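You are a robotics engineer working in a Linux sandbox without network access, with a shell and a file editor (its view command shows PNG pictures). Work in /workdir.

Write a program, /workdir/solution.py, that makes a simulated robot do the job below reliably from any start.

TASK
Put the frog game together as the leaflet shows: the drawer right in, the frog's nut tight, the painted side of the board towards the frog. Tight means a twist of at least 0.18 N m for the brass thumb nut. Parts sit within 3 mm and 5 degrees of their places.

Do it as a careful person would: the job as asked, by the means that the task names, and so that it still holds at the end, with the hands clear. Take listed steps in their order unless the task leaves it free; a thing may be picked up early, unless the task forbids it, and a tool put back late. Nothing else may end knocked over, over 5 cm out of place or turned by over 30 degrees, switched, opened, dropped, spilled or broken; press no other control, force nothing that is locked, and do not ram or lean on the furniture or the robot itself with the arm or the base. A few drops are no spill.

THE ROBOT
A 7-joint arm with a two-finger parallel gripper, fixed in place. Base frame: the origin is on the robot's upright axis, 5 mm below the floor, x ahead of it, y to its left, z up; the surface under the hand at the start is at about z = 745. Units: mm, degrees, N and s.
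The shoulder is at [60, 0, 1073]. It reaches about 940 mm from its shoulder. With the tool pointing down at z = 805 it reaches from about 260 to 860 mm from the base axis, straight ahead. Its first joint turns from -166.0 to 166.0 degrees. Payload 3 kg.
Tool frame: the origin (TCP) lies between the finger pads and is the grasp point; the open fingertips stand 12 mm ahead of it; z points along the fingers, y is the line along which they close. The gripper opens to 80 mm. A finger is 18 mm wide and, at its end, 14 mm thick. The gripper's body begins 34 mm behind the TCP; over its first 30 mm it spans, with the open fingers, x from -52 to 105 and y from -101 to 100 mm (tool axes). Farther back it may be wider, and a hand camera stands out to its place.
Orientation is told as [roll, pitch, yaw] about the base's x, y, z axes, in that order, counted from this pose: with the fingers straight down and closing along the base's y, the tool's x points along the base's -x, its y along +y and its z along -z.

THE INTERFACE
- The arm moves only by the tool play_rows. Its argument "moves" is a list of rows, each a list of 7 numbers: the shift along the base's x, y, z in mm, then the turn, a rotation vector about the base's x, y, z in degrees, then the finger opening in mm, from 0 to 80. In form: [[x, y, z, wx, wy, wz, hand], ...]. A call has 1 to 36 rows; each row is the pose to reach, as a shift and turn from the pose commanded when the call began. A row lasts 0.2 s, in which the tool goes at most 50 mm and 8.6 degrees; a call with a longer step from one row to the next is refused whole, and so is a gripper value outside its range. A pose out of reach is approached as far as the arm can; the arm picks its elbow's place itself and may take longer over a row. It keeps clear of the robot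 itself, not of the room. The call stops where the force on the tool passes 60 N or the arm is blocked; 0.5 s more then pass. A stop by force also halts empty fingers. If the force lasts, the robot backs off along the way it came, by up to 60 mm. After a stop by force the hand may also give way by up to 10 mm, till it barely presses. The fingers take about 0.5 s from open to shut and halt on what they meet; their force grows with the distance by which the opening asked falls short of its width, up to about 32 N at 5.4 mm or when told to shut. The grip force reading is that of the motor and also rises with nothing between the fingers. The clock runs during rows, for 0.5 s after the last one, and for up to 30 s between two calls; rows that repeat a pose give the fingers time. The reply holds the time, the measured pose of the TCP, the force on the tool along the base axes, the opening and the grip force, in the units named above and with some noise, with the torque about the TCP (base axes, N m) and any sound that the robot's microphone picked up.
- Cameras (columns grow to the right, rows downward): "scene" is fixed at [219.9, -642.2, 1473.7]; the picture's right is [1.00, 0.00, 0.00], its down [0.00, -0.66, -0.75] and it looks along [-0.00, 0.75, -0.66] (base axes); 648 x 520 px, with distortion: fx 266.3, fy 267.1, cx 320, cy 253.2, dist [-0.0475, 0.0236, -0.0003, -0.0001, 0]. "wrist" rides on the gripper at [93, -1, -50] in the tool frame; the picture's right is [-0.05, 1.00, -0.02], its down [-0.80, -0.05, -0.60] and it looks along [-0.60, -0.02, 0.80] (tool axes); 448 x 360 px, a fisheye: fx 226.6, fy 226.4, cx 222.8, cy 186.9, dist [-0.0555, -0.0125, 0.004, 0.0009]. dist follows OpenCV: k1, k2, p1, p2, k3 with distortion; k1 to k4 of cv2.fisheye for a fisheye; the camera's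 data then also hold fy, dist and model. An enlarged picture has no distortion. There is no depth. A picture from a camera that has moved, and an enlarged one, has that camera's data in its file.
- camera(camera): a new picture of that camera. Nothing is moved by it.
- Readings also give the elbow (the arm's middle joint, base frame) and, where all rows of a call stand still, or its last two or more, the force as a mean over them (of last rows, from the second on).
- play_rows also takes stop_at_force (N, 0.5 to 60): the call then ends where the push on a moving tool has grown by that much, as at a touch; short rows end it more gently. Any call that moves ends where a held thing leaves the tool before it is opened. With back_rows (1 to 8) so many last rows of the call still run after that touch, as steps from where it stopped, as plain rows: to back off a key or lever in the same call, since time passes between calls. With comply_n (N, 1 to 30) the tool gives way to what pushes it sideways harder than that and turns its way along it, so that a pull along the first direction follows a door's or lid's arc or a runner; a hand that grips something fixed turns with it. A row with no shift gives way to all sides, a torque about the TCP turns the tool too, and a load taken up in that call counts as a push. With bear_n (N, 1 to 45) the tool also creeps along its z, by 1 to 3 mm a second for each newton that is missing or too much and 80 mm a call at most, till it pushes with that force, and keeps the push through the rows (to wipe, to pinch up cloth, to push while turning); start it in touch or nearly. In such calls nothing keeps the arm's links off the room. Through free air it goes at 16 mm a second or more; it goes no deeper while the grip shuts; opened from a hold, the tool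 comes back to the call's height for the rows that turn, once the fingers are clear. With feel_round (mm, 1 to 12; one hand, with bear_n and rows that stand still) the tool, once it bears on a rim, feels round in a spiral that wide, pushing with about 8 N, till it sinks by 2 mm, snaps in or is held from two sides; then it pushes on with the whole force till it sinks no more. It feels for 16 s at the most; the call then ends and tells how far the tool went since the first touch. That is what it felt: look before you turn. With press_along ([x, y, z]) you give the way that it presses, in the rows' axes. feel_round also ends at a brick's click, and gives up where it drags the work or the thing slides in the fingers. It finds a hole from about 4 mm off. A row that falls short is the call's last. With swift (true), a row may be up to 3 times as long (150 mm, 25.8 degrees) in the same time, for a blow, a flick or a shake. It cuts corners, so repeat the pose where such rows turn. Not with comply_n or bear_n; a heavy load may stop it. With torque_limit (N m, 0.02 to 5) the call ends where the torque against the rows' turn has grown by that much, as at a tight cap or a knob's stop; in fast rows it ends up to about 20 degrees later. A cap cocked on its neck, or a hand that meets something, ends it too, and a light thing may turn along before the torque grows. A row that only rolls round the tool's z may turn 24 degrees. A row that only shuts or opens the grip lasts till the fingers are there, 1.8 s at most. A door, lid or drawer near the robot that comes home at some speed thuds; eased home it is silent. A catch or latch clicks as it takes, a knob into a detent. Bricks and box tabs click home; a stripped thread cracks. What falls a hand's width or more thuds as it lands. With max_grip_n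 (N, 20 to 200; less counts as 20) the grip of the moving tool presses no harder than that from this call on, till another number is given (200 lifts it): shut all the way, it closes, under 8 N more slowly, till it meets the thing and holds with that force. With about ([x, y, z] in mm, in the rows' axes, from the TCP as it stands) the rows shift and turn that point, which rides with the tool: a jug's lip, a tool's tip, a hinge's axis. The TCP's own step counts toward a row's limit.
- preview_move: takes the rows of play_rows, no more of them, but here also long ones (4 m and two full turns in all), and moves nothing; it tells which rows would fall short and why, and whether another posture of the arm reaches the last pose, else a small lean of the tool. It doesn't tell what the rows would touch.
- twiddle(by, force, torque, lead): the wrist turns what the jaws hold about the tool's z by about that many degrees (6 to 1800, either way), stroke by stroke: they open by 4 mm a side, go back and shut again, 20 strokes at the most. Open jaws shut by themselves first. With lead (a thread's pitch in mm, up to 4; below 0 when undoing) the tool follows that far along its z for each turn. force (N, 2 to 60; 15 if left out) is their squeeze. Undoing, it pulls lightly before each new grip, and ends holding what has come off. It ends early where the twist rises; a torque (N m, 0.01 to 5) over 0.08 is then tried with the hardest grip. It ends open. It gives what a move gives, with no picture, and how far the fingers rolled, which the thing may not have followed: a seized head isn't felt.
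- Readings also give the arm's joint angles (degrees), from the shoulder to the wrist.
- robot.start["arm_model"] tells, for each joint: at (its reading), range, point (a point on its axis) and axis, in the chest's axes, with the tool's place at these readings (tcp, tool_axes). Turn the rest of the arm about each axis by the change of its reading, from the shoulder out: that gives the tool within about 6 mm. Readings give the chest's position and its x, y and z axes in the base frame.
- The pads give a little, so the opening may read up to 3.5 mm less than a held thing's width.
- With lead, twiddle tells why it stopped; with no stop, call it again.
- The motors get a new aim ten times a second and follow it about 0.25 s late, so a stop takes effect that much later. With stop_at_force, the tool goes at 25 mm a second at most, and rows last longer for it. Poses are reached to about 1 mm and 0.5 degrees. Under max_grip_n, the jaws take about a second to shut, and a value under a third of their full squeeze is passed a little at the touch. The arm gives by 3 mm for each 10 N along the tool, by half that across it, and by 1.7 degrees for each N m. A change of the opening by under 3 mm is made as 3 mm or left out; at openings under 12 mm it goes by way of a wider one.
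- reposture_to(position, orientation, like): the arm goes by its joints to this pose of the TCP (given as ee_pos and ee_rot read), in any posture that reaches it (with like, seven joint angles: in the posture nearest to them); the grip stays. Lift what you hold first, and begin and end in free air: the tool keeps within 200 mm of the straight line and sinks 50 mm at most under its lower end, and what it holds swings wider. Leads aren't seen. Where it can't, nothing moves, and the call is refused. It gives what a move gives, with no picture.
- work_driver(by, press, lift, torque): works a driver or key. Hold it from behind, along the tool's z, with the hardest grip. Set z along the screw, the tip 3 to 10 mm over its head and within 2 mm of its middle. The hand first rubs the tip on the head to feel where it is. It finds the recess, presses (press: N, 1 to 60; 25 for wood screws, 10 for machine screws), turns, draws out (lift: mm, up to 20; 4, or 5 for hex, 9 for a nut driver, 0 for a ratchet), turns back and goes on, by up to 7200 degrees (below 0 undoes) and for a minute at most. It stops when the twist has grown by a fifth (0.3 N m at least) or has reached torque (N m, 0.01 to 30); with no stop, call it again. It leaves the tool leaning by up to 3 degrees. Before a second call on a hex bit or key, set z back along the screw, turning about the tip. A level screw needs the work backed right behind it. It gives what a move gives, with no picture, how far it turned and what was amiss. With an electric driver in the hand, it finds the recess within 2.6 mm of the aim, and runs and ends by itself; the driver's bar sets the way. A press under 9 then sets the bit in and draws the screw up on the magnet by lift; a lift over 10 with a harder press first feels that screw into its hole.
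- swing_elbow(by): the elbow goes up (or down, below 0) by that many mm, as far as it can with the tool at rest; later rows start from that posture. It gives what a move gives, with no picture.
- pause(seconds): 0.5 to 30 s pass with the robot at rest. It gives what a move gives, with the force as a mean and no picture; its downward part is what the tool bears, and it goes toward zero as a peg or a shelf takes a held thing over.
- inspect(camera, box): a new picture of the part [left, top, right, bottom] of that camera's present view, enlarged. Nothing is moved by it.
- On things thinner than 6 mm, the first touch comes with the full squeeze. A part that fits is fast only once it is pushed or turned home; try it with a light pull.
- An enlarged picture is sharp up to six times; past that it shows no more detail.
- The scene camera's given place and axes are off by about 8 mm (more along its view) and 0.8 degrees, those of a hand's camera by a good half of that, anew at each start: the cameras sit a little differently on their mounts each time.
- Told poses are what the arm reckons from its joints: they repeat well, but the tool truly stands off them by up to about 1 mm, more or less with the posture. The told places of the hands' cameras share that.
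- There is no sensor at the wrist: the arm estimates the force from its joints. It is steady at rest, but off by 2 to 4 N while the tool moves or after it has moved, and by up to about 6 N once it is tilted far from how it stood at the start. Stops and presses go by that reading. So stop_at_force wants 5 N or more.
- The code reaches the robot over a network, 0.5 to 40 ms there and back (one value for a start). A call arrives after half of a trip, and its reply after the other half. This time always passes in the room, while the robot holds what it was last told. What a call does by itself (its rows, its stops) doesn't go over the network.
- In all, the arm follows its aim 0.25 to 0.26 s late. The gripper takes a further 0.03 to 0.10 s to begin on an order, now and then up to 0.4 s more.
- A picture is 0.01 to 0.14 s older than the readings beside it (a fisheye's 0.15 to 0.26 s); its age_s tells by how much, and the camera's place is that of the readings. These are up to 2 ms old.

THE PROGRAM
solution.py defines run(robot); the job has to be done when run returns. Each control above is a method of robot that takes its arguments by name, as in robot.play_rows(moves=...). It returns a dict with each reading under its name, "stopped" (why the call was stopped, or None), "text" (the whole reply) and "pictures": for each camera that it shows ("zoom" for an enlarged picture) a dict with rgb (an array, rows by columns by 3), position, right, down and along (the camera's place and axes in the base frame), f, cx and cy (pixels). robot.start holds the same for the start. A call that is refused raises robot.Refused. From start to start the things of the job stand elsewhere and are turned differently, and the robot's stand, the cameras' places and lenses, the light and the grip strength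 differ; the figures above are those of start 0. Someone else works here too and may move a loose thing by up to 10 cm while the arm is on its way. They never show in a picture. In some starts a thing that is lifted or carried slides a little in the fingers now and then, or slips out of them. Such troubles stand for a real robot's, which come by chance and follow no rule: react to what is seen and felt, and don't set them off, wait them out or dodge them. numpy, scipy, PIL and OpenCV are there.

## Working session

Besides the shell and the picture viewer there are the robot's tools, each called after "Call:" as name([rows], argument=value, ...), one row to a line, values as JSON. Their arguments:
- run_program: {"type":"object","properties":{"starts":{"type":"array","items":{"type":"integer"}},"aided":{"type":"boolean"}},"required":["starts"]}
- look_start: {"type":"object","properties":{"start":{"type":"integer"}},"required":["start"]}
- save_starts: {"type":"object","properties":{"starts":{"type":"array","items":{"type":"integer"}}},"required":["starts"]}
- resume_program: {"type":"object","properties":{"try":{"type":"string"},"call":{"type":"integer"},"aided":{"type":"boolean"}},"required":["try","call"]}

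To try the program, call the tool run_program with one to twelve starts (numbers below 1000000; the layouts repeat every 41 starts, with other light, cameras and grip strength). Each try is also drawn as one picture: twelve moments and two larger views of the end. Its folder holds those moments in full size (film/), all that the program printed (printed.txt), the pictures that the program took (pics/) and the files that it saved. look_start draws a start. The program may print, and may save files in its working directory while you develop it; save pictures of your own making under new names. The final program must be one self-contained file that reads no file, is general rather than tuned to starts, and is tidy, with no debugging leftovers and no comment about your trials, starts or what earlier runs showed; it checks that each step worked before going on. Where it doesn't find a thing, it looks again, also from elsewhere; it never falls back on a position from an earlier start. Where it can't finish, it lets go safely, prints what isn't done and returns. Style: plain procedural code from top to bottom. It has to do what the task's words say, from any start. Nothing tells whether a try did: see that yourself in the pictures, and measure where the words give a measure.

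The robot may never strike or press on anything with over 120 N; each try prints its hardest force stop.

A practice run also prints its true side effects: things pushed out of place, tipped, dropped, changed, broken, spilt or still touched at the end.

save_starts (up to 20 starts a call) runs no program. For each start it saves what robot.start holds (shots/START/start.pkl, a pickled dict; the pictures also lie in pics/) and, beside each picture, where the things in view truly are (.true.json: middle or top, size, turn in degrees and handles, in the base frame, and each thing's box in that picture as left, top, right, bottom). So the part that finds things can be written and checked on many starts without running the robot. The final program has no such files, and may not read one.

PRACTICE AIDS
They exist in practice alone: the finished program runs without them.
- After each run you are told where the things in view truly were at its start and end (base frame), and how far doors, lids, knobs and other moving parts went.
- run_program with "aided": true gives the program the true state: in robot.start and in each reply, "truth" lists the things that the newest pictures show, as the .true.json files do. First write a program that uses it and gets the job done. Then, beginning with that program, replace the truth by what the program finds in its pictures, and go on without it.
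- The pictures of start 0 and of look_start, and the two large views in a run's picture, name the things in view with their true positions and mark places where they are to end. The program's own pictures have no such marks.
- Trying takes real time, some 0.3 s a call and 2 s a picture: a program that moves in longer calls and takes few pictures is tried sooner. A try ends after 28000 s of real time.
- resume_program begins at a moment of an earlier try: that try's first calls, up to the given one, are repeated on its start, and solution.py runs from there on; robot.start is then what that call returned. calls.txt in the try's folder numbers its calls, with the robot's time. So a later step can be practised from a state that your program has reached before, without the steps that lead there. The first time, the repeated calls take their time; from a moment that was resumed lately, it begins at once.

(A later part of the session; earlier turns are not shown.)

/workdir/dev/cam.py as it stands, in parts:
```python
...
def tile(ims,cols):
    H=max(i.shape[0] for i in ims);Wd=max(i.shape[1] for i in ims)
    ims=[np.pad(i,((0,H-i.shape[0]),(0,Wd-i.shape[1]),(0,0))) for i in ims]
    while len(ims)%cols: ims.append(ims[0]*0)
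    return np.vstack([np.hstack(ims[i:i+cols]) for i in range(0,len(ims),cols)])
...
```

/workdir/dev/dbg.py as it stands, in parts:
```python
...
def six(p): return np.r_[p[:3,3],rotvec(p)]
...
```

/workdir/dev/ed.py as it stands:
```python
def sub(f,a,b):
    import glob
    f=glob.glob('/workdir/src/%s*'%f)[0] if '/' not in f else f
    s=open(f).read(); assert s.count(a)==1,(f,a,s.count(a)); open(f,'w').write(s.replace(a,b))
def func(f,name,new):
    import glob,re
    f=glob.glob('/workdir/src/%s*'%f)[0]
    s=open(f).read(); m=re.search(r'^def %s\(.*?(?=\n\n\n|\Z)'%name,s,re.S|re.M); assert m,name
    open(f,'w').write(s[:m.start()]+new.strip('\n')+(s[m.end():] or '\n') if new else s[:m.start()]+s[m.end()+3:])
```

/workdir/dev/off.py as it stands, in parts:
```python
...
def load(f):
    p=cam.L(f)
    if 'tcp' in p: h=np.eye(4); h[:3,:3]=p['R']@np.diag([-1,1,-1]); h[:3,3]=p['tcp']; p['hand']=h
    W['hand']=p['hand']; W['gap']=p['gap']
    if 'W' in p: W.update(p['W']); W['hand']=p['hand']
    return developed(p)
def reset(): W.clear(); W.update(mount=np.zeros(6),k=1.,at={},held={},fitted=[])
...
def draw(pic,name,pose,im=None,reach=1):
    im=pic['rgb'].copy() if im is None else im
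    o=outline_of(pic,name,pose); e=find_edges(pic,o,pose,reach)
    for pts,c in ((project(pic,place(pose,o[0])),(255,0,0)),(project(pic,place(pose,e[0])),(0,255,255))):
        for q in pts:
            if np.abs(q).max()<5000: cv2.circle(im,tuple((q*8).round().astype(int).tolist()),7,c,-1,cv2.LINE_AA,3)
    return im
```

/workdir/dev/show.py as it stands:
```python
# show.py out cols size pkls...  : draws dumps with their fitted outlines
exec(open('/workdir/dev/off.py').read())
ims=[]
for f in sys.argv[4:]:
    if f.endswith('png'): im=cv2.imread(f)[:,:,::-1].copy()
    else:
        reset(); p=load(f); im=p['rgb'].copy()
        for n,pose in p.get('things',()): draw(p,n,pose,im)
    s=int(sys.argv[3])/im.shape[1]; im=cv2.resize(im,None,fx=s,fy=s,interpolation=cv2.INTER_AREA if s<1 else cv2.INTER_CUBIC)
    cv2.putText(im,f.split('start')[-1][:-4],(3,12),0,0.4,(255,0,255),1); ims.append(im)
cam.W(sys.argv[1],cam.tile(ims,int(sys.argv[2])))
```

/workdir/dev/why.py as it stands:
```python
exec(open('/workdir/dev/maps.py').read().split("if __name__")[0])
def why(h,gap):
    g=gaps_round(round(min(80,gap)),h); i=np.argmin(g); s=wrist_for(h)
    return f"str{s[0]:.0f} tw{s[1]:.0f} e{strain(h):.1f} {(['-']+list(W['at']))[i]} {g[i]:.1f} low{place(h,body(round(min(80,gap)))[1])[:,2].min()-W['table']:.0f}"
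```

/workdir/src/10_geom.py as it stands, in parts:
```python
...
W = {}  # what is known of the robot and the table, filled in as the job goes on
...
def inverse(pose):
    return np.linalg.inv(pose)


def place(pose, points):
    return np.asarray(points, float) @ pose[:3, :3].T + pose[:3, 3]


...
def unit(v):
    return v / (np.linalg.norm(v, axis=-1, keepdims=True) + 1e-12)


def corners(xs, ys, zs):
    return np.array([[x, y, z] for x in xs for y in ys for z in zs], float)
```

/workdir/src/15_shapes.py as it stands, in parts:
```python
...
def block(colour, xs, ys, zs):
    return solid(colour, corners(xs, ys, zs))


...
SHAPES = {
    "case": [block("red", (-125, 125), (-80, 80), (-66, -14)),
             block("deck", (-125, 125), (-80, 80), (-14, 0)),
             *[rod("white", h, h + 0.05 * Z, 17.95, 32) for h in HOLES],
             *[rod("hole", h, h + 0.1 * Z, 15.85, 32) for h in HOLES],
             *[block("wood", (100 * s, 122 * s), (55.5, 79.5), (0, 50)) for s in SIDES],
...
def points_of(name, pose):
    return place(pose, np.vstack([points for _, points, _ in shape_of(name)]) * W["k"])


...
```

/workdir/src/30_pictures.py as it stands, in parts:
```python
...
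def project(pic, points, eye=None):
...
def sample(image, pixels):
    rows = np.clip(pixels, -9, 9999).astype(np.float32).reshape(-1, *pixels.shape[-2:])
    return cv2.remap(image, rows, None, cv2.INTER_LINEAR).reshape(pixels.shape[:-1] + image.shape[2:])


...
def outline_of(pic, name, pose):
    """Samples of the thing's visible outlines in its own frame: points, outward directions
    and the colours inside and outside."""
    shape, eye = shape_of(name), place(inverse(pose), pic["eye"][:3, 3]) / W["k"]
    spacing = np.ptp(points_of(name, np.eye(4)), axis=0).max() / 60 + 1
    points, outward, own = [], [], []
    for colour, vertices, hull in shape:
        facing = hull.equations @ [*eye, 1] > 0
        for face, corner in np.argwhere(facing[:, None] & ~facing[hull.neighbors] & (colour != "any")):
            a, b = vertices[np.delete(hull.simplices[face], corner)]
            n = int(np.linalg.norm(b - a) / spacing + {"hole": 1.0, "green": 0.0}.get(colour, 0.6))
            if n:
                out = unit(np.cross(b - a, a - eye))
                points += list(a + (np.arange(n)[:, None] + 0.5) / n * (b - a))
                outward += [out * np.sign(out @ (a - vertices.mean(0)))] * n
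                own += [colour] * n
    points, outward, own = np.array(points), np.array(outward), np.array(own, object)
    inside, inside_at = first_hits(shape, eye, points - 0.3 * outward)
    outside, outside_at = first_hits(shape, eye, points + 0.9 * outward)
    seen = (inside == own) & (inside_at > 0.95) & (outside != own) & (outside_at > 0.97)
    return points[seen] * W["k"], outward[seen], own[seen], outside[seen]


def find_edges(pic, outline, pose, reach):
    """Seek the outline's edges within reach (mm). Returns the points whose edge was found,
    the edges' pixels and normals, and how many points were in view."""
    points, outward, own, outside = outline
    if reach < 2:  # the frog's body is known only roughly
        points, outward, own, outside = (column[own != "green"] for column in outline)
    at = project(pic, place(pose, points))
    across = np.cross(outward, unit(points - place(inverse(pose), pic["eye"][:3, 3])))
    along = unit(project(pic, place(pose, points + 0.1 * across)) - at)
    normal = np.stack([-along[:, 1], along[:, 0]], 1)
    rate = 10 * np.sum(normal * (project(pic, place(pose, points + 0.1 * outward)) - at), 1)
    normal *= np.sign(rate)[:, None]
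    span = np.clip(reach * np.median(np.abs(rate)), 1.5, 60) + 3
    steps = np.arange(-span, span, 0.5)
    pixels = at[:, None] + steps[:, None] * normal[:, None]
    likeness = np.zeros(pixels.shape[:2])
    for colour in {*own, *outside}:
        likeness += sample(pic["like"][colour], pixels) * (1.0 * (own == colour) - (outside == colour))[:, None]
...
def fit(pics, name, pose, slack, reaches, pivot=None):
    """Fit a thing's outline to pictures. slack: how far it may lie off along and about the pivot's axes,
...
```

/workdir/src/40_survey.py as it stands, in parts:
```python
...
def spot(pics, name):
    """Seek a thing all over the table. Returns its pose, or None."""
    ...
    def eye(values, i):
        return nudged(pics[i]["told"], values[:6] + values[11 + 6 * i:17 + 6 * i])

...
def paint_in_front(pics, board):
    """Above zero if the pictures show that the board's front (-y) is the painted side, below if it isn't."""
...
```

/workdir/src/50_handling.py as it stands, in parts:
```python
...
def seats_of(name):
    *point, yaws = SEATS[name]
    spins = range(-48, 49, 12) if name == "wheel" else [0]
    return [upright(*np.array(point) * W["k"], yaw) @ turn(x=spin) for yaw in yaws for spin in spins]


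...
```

View /tmp/a.png

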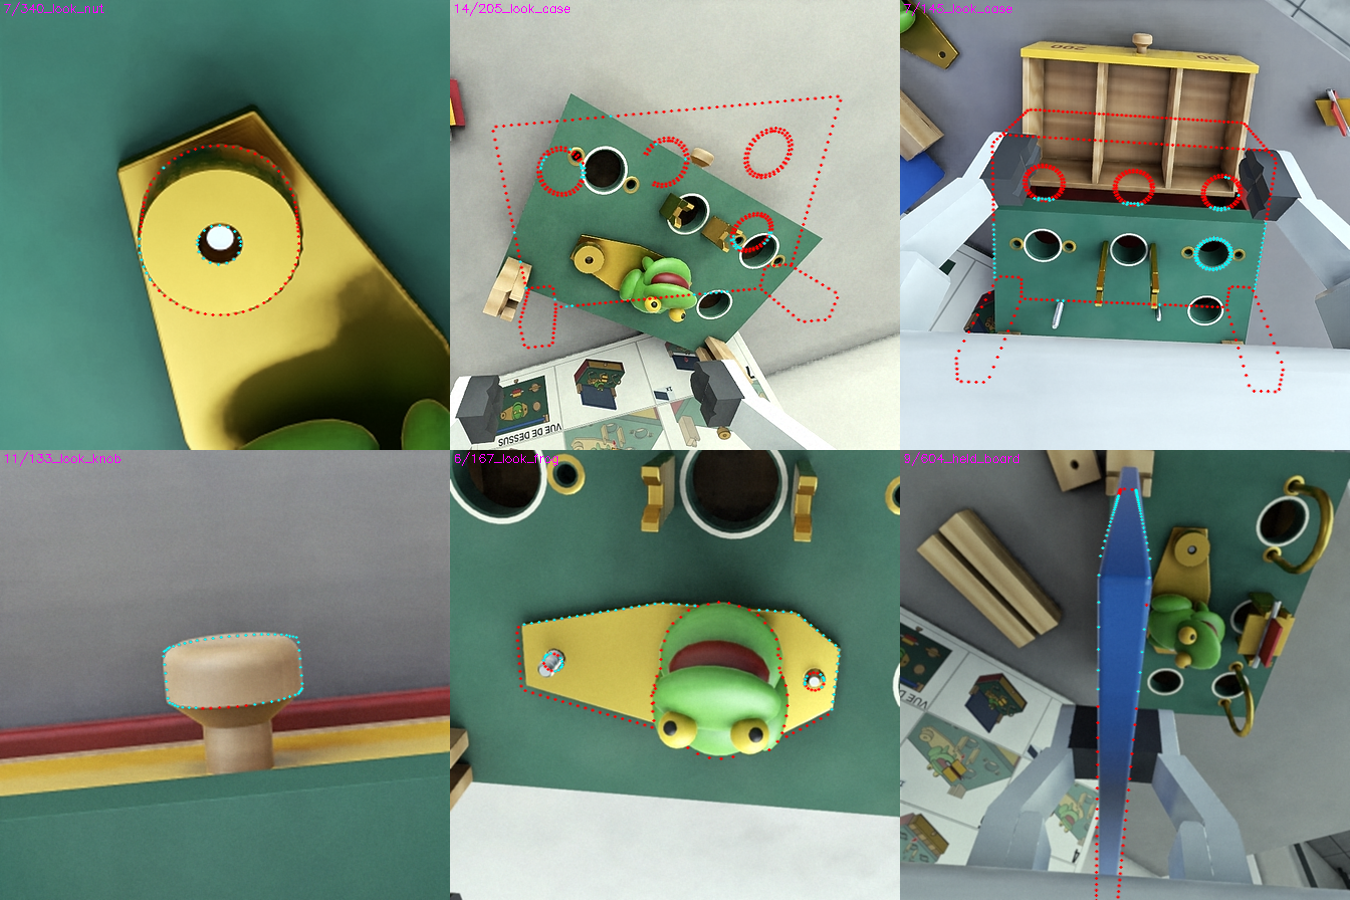

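```bash
cd /workdir
cat > /tmp/h.py <<'E'
exec(open('/workdir/dev/off.py').read())
ims=[]
for s in (6,14,12,3):
    f=sorted(glob.glob(f'runs/021_start{s}/*look_frog.pkl'))[2]
    reset(); p=load(f); k=W['k']; seat=W['at']['case']@seats_of('frog')[0]
    xs=np.arange(-48,82,.2); ys=np.arange(30,-30,-.2)
    g=np.stack([*np.meshgrid(xs,ys),np.full((len(ys),len(xs)),4.)],-1)
    im=sample(p['rgb'],project(p,place(seat,g*k))).copy()
    pts=np.array([(-40.5,12),(-24,24),(24,24),(74.5,12),(74.5,-12),(24,-24),(-24,-24),(-40.5,-12)])
    cv2.polylines(im,[np.int32(np.c_[(pts[:,0]+48)*5,(30-pts[:,1])*5]*8)],True,(255,0,0),1,cv2.LINE_AA,3)
    ims.append(im)
cam.W('/tmp/a.png',cam.tile(ims,2))
E
python3 /tmp/h.py; dev/lg.py -a 021_start7 | sed -n 8,16p;  dev/lg.py -a 021_start9 | grep -A40 'plan board' | grep -v TOUCH | grep -v look_case
```

```text
[65] 065_held_wheel [0.6 0.5 -0.5 0.0 0.0 -0.25] 1.00
[71] room 14.06 14.06 14.06
[71] plan drawer 1.9 (([-38.3, -15., 27.9, 7.8, -7.8, 89.75]), (0.0))
[74] 074_look_case [0.1 0.0 -0.3 0. -0. 0.03] 0.93
[77] 077_look_drawer [0.5 0.0 -0.0 -0. 0. 0.01] 0.91
[80] 080_look_drawer [0.5 0.1 -0.0 -0. 0. -0.02] 0.79
[87] grip drawer 6.1 6.1 [-0.0 0.9 0.3 0.0 -0.0 0.03]
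[88] AMISS drawer
[109] again [-0.1 -0.1 0.3 0.0 -0. -0.03] 0.87
[585] plan board 2.0 (([48., 0., 116., 0., 0., 180.]), (0.0))
[588] 588_look_board [-1.3 0.9 -0. 0. -0. 0.04] 1.00
[594] grip board 8.4 8.5 [-0.1 0.0 -0.0 0.1 0.1 -0.04]
[598] 598_held_board [-0.2 -0. 1.0 0. -3.7 0.] 0.54
[604] 604_held_board [-0.3 0.0 1.3 0.0 -1.8 -0.01] 0.42
[610] lowered board (0, 0) [0.4 0.1 48.8 -0.2 -0.3 -0.19]
[613] 613_held_board [-0.3 0.0 1.6 -0. 1.1 -0.01] 0.42
[619] lowered board (0, 0) [0.0 0.0 48.4 -0.0 -0.3 -0.39]
[622] 622_held_board [-0.0 -0.0 1.6 -0. -0.8 0.01] 0.47
[627] lowered board (1.2, 0) [-1.2 -0.5 48.9 -0.2 -0.0 -0.19]
[630] 630_held_board [-0.2 0.0 2.4 0. 0.1 -0.] 0.47
[637] lowered board (-1.2, 0) [0.7 -0.2 49.3 -0.1 0.1 -0.28]
[640] 640_held_board [-0.1 -0.0 -0.4 0. 3.6 0.] 0.54
[647] lowered board (0, 1) [-0.4 -0.2 1.1 -0.1 0.4 -0.06]
[655] 655_look_board [-0.7 -1.3 0. 0.0 -0. -0.24] 0.72
[655] sits board True 1.08 0.42
```

View /tmp/a.png

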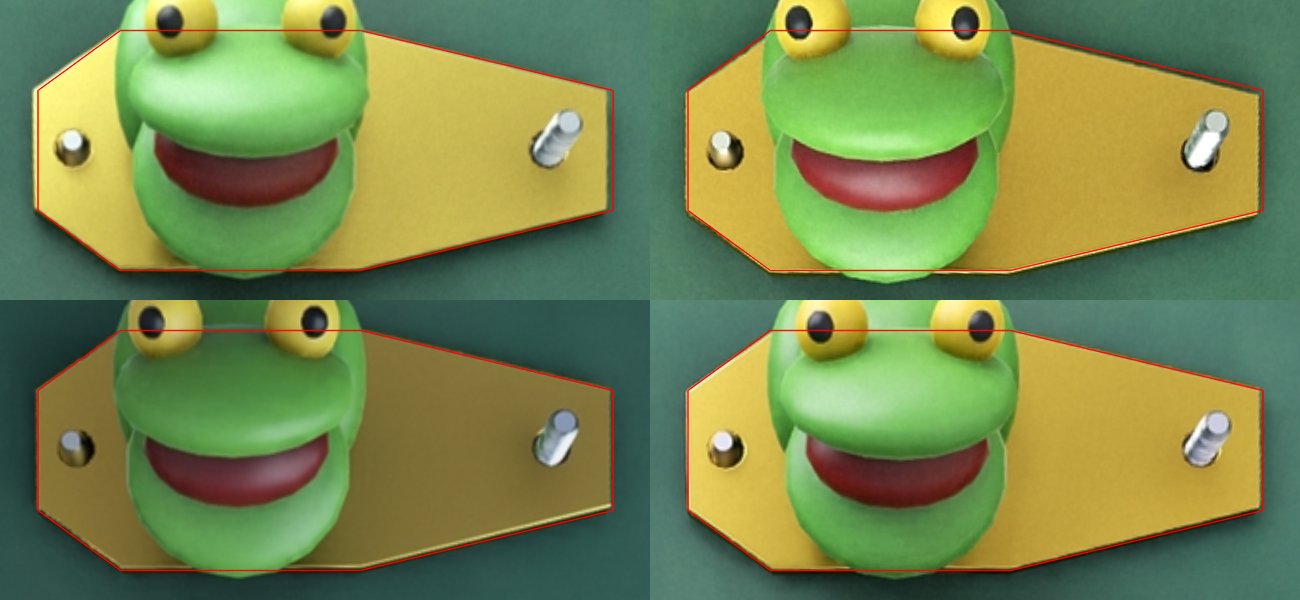

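```bash
cd /workdir && python3 - <<'P'
exec(open('dev/ed.py').read())
sub('30','{"hole": 1.0, "green": 0.0}','{"hole": 1.0, "green": 0.0, "blue": 8.0}')
sub('30','''    points, outward, own = np.array(points), np.array(outward), np.array(own, object)
''','''    points, outward, own = np.reshape(points, (-1, 3)), np.reshape(outward, (-1, 3)), np.array(own, object)
''')
sub('30','''    at = project(pic, place(pose, points))
    across''','''    at = project(pic, place(pose, points))
    if not len(points):
        return points, at, at, 0
    across''')
P
cat > /tmp/h.py <<'E'
exec(open('/workdir/dev/off.py').read())
for n,sl in (('frog',[(2,.5,1.5,1,3,2),(.5,.5,.2,.3,.5,2),(.3,.3,.1,.2,.25,1)]),('board',[(2,.05,2,.02,3,.02),(.3,.2,.1,.2,2,.2)]),('nut',[(2,.3,1,.05,.3,.05),(1,.3,.1,.05,.3,.05)]),('drawer',[(2,.05,2,.02,3,.02),(.3,.2,.1,.2,2,.2)])):
    print(n); A=[]
    for run in sorted(glob.glob('runs/02[01]*')):
        last=-99; rows=[]
        for f in sorted(glob.glob(f'{run}/*held_{n}*')):
            reset(); p=load(f); c=int(f.split('/')[-1][:3])
            if c-last>12: nom=inverse(p['hand'])@p['old']
            last=c; r=[]
            for s in sl:
                pose,q=fit([p],n,p['hand']@nom,s,(8,4,2,1.5,1) if n=='board' else (3,1.5,1),p['hand'])
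                r+=[*(place(inverse(p['hand']),pose[:3,3])-nom[:3,3]),*six(inverse(p['hand'])@pose@inverse(nom))[3:],q]
            A.append(r)
            if n=='board': print(run[-7:],np.array(r))
    A=np.array(A); print(' med',np.median(A,0)); print(' mad',1.48*np.median(np.abs(A-np.median(A,0)),0),len(A)); print(' min q',np.sort(A[:,-1])[:6])
E
python3 /tmp/h.py
```

```text
frog
 med [ 0.34 -0.    0.03 -0.12  1.22 -0.47  0.87  0.33  0.05 -0.01 -0.02  0.24 -0.52  0.88  0.32  0.04  0.01 -0.02  0.02 -0.5   0.86]
 mad [0.51 0.29 0.45 0.24 0.5  0.96 0.07 0.5  0.3  0.17 0.24 0.2  0.68 0.04 0.27 0.21 0.06 0.1  0.09 0.68 0.07] 26
 min q [0.3  0.42 0.53 0.56 0.72 0.8 ]
board
_start0 [ 0.19 -0.02 -0.75 -0.   -0.01  0.01  0.85 -0.01  0.    0.03  0.   -0.05  0.07  0.83]
_start0 [ 4.44  0.06  1.53  0.   -2.69 -0.01  0.71  3.79 -0.11  1.67 -0.12 -1.91 -0.05  0.74]
start13 [ 0.61 -0.   -1.43 -0.    0.11 -0.    0.78 -0.64 -0.11 -0.29 -0.15  0.32 -0.14  0.77]
start13 [ 0.78  0.   -1.88 -0.    0.13 -0.    0.77 -0.45  0.13 -0.23 -0.12  0.24 -0.09  0.75]
_start5 [-0.56 -0.    0.53  0.    0.43  0.    0.48 -0.45 -0.09 -0.23  0.01  0.31 -0.05  0.5 ]
_start5 [-0.73  0.04  0.85  0.    0.51 -0.01  0.51 -0.56 -0.09 -0.25  0.    0.34 -0.1   0.51]
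_start9 [ 7.3   0.01  4.68  0.   -3.78 -0.    0.52  4.49  0.47  1.88  0.22 -2.18  0.01  0.55]
_start9 [ 6.82 -0.03  3.24  0.   -3.28  0.01  0.48  6.03  0.16  2.58  0.07 -2.93  0.07  0.39]
_start9 [ 4.91 -0.01  2.35  0.   -2.28  0.    0.35  2.   -0.16  0.9  -0.1  -1.06  0.11  0.33]
_start9 [-0.95 -0.07 -0.65 -0.01  1.83  0.01  0.38 -0.5   0.   -0.14  0.02  0.17  0.33  0.6 ]
_start9 [ 5.01 -0.04  2.34 -0.   -2.48  0.01  0.49  4.91  0.03  2.12  0.03 -2.43  0.04  0.47]
_start9 [-1.57 -0.07 -2.1  -0.01  1.72  0.01  0.41 -1.33 -0.09 -0.46 -0.03  0.55  0.26  0.59]
 med [ 0.69 -0.01  0.69  0.    0.05  0.    0.5  -0.23 -0.04 -0.06  0.    0.06  0.02  0.57]
 mad [2.88 0.03 2.45 0.   2.55 0.01 0.15 1.12 0.1  0.47 0.08 0.57 0.12 0.2 ] 12
 min q [0.33 0.39 0.47 0.5  0.51 0.55]
nut
 med [ 0.34 -0.08 -0.17 -0.   -0.03  0.    0.66  0.29 -0.07 -0.   -0.   -0.03 -0.    0.64]
 mad [0.66 0.11 0.33 0.   0.01 0.   0.24 0.32 0.17 0.01 0.   0.04 0.   0.21] 16
 min q [0.41 0.48 0.52 0.57 0.59 0.62]
drawer
 med [-0.56 -0.   -0.19  0.    0.5  -0.    0.67 -0.41 -0.   -0.09  0.03  0.37 -0.05  0.64]
 mad [0.59 0.   0.69 0.   0.95 0.   0.15 0.6  0.08 0.26 0.12 0.8  0.12 0.14] 39
 min q [0.03 0.04 0.23 0.23 0.28 0.29]
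```

```bash
cd /workdir && cat > /tmp/h.py <<'E'
exec(open('/workdir/dev/off.py').read())
ims=[]
for run,i in (('021_start9',0),('021_start9',1),('020_start0',1),('020_start5',1)):
    fs=sorted(glob.glob(f'runs/{run}/*held_board*')); reset(); p=load(fs[0]); nom=inverse(p['hand'])@p['old']; reset(); p=load(fs[i])
    pose=p['hand']@nom; im=draw(p,'board',pose); 
    h=cv2.cvtColor(p['image']/255,cv2.COLOR_RGB2HSV)
    print(sample(h,project(p,place(pose,corners([108],[0],(3,10,30,60,100))*W['k']))[None])[0].ravel())
    ims+=[im[:,140:310],np.repeat((p['like']['blue'][:,140:310,None]*255).astype(np.uint8),3,2)]
cam.W('/tmp/a.png',cam.tile(ims,8))
E
python3 /tmp/h.py
```

```text
[231.61   0.32   0.48 230.65   0.34   0.48 228.11   0.39   0.48 225.02   0.47   0.47 221.88   0.64   0.44]
[236.55   0.25   0.49 228.6    0.37   0.53 226.03   0.41   0.52 225.61   0.48   0.51 221.52   0.64   0.49]
[227.18   0.28   0.46 232.9    0.33   0.51 230.77   0.4    0.5  226.58   0.51   0.49 222.8    0.7    0.47]
[219.25   0.47   0.64 218.26   0.51   0.66 217.23   0.54   0.67 215.57   0.6    0.67 214.04   0.73   0.65]
```

View /tmp/a.png

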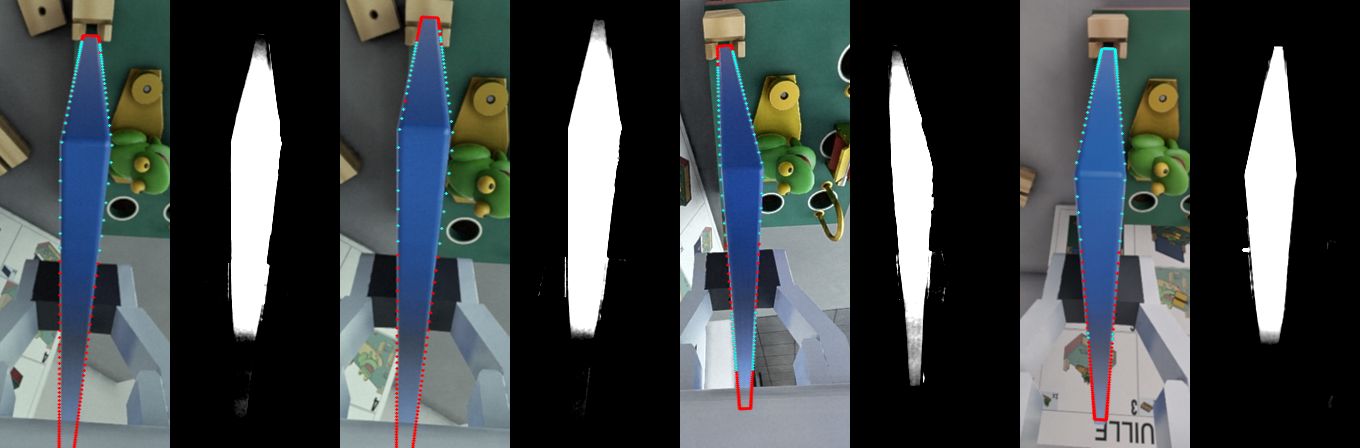

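```bash
cd /workdir && cat > /tmp/h.py <<'E'
exec(open('/workdir/dev/why.py').read())
reset()
from scipy.optimize import minimize
P=points_of('frog',np.eye(4))
for com in ([5,-2,16],[8,-1,12]):
    H=ConvexHull(P); out={}
    for e in H.equations:
        n=e[:3]; h=lambda v:((P-com)@unit(v)).max()
        rng=np.random.default_rng(0); d=unit(n+0.07*rng.normal(size=(200,3)))
        if (((P-com)@d.T).max(0)>=h(n)-1e-6).all():
            ax=np.cross(n,-Z); out[tuple((unit(ax)*np.degrees(np.arccos(-n[2]))).round())]=round(h(n),1)
    print(com,{tuple(map(int,k)):float(v) for k,v in out.items()})
old=SHAPES['board']
for run in sorted(glob.glob('runs/02[01]*')):
    reset(); pics=[load(f) for f in sorted(glob.glob(run+'/*_ov.pkl'))[:6]]; load(sorted(glob.glob(run+'/*step_drawer.pkl'))[0])
    ref=W['at']['board']; W['at']={n:W['at'][n] for n in('case','leaflet')}; r=[]
    for sh in (old,old+[block('any',(-80,80),(-4.05,-3.9),(0,120.05))]):
        SHAPES['board']=sh; p=spot(pics,'board'); r+=[W['score'],np.linalg.norm(p[:3,3]-ref[:3,3])]
    print(run[-7:],np.array(r),round(paint_in_front(pics,ref),2))
E
python3 /tmp/h.py
```

```text
[5, -2, 16] {(68, 0, 0): 26.4, (100, 46, 0): 31.8, (-115, 32, 0): 24.2, (41, 132, 0): 37.2, (0, 138, 0): 37.2, (0, -115, 0): 35.9, (-116, 31, 0): 24.3, (0, 0, 0): 16.0}
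[8, -1, 12] {(68, 0, 0): 25.8, (-89, 0, 0): 25.2, (-115, 32, 0): 24.7, (-90, 1, 0): 25.2, (41, 132, 0): 38.4, (36, 134, 0): 38.5, (0, 138, 0): 38.2, (0, -115, 0): 40.4, (0, 0, 0): 12.0}
_start0 [0.55 0.37 0.59 0.45] 0.24
_start1 [0.56 0.39 0.69 0.42] 0.2
start13 [0.26 0.15 0.5  0.22] 0.19
_start5 [0.56 0.19 0.54 0.28] 0.29
start10 [0.17 0.03 0.47 0.02] 0.17
start11 [0.35 0.07 0.55 0.09] 0.17
start12 [0.53 0.05 0.57 0.12] 0.27
start14 [0.59 0.04 0.43 0.03] 0.2
start16 [0.43 0.03 0.47 0.52] 0.12
_start2 [0.23 0.02 0.21 6.36] 0.16
_start3 [0.23 0.13 0.29 0.12] 0.17
_start4 [0.44 0.03 0.56 0.15] 0.22
_start6 [0.55 0.12 0.56 0.12] 0.26
_start7 [0.51 0.03 0.55 0.03] 0.3
_start8 [0.42 0.14 0.44 0.15] 0.19
_start9 [0.41 0.01 0.49 0.01] 0.17
```

```bash
cd /workdir && python3 dev/show.py /tmp/a.png 4 340 runs/021_start2/0{37,40,49,52}_ov.pkl runs/021_start4/0{37,40,49,52}_ov.pkl
```

```text
(no output)
```

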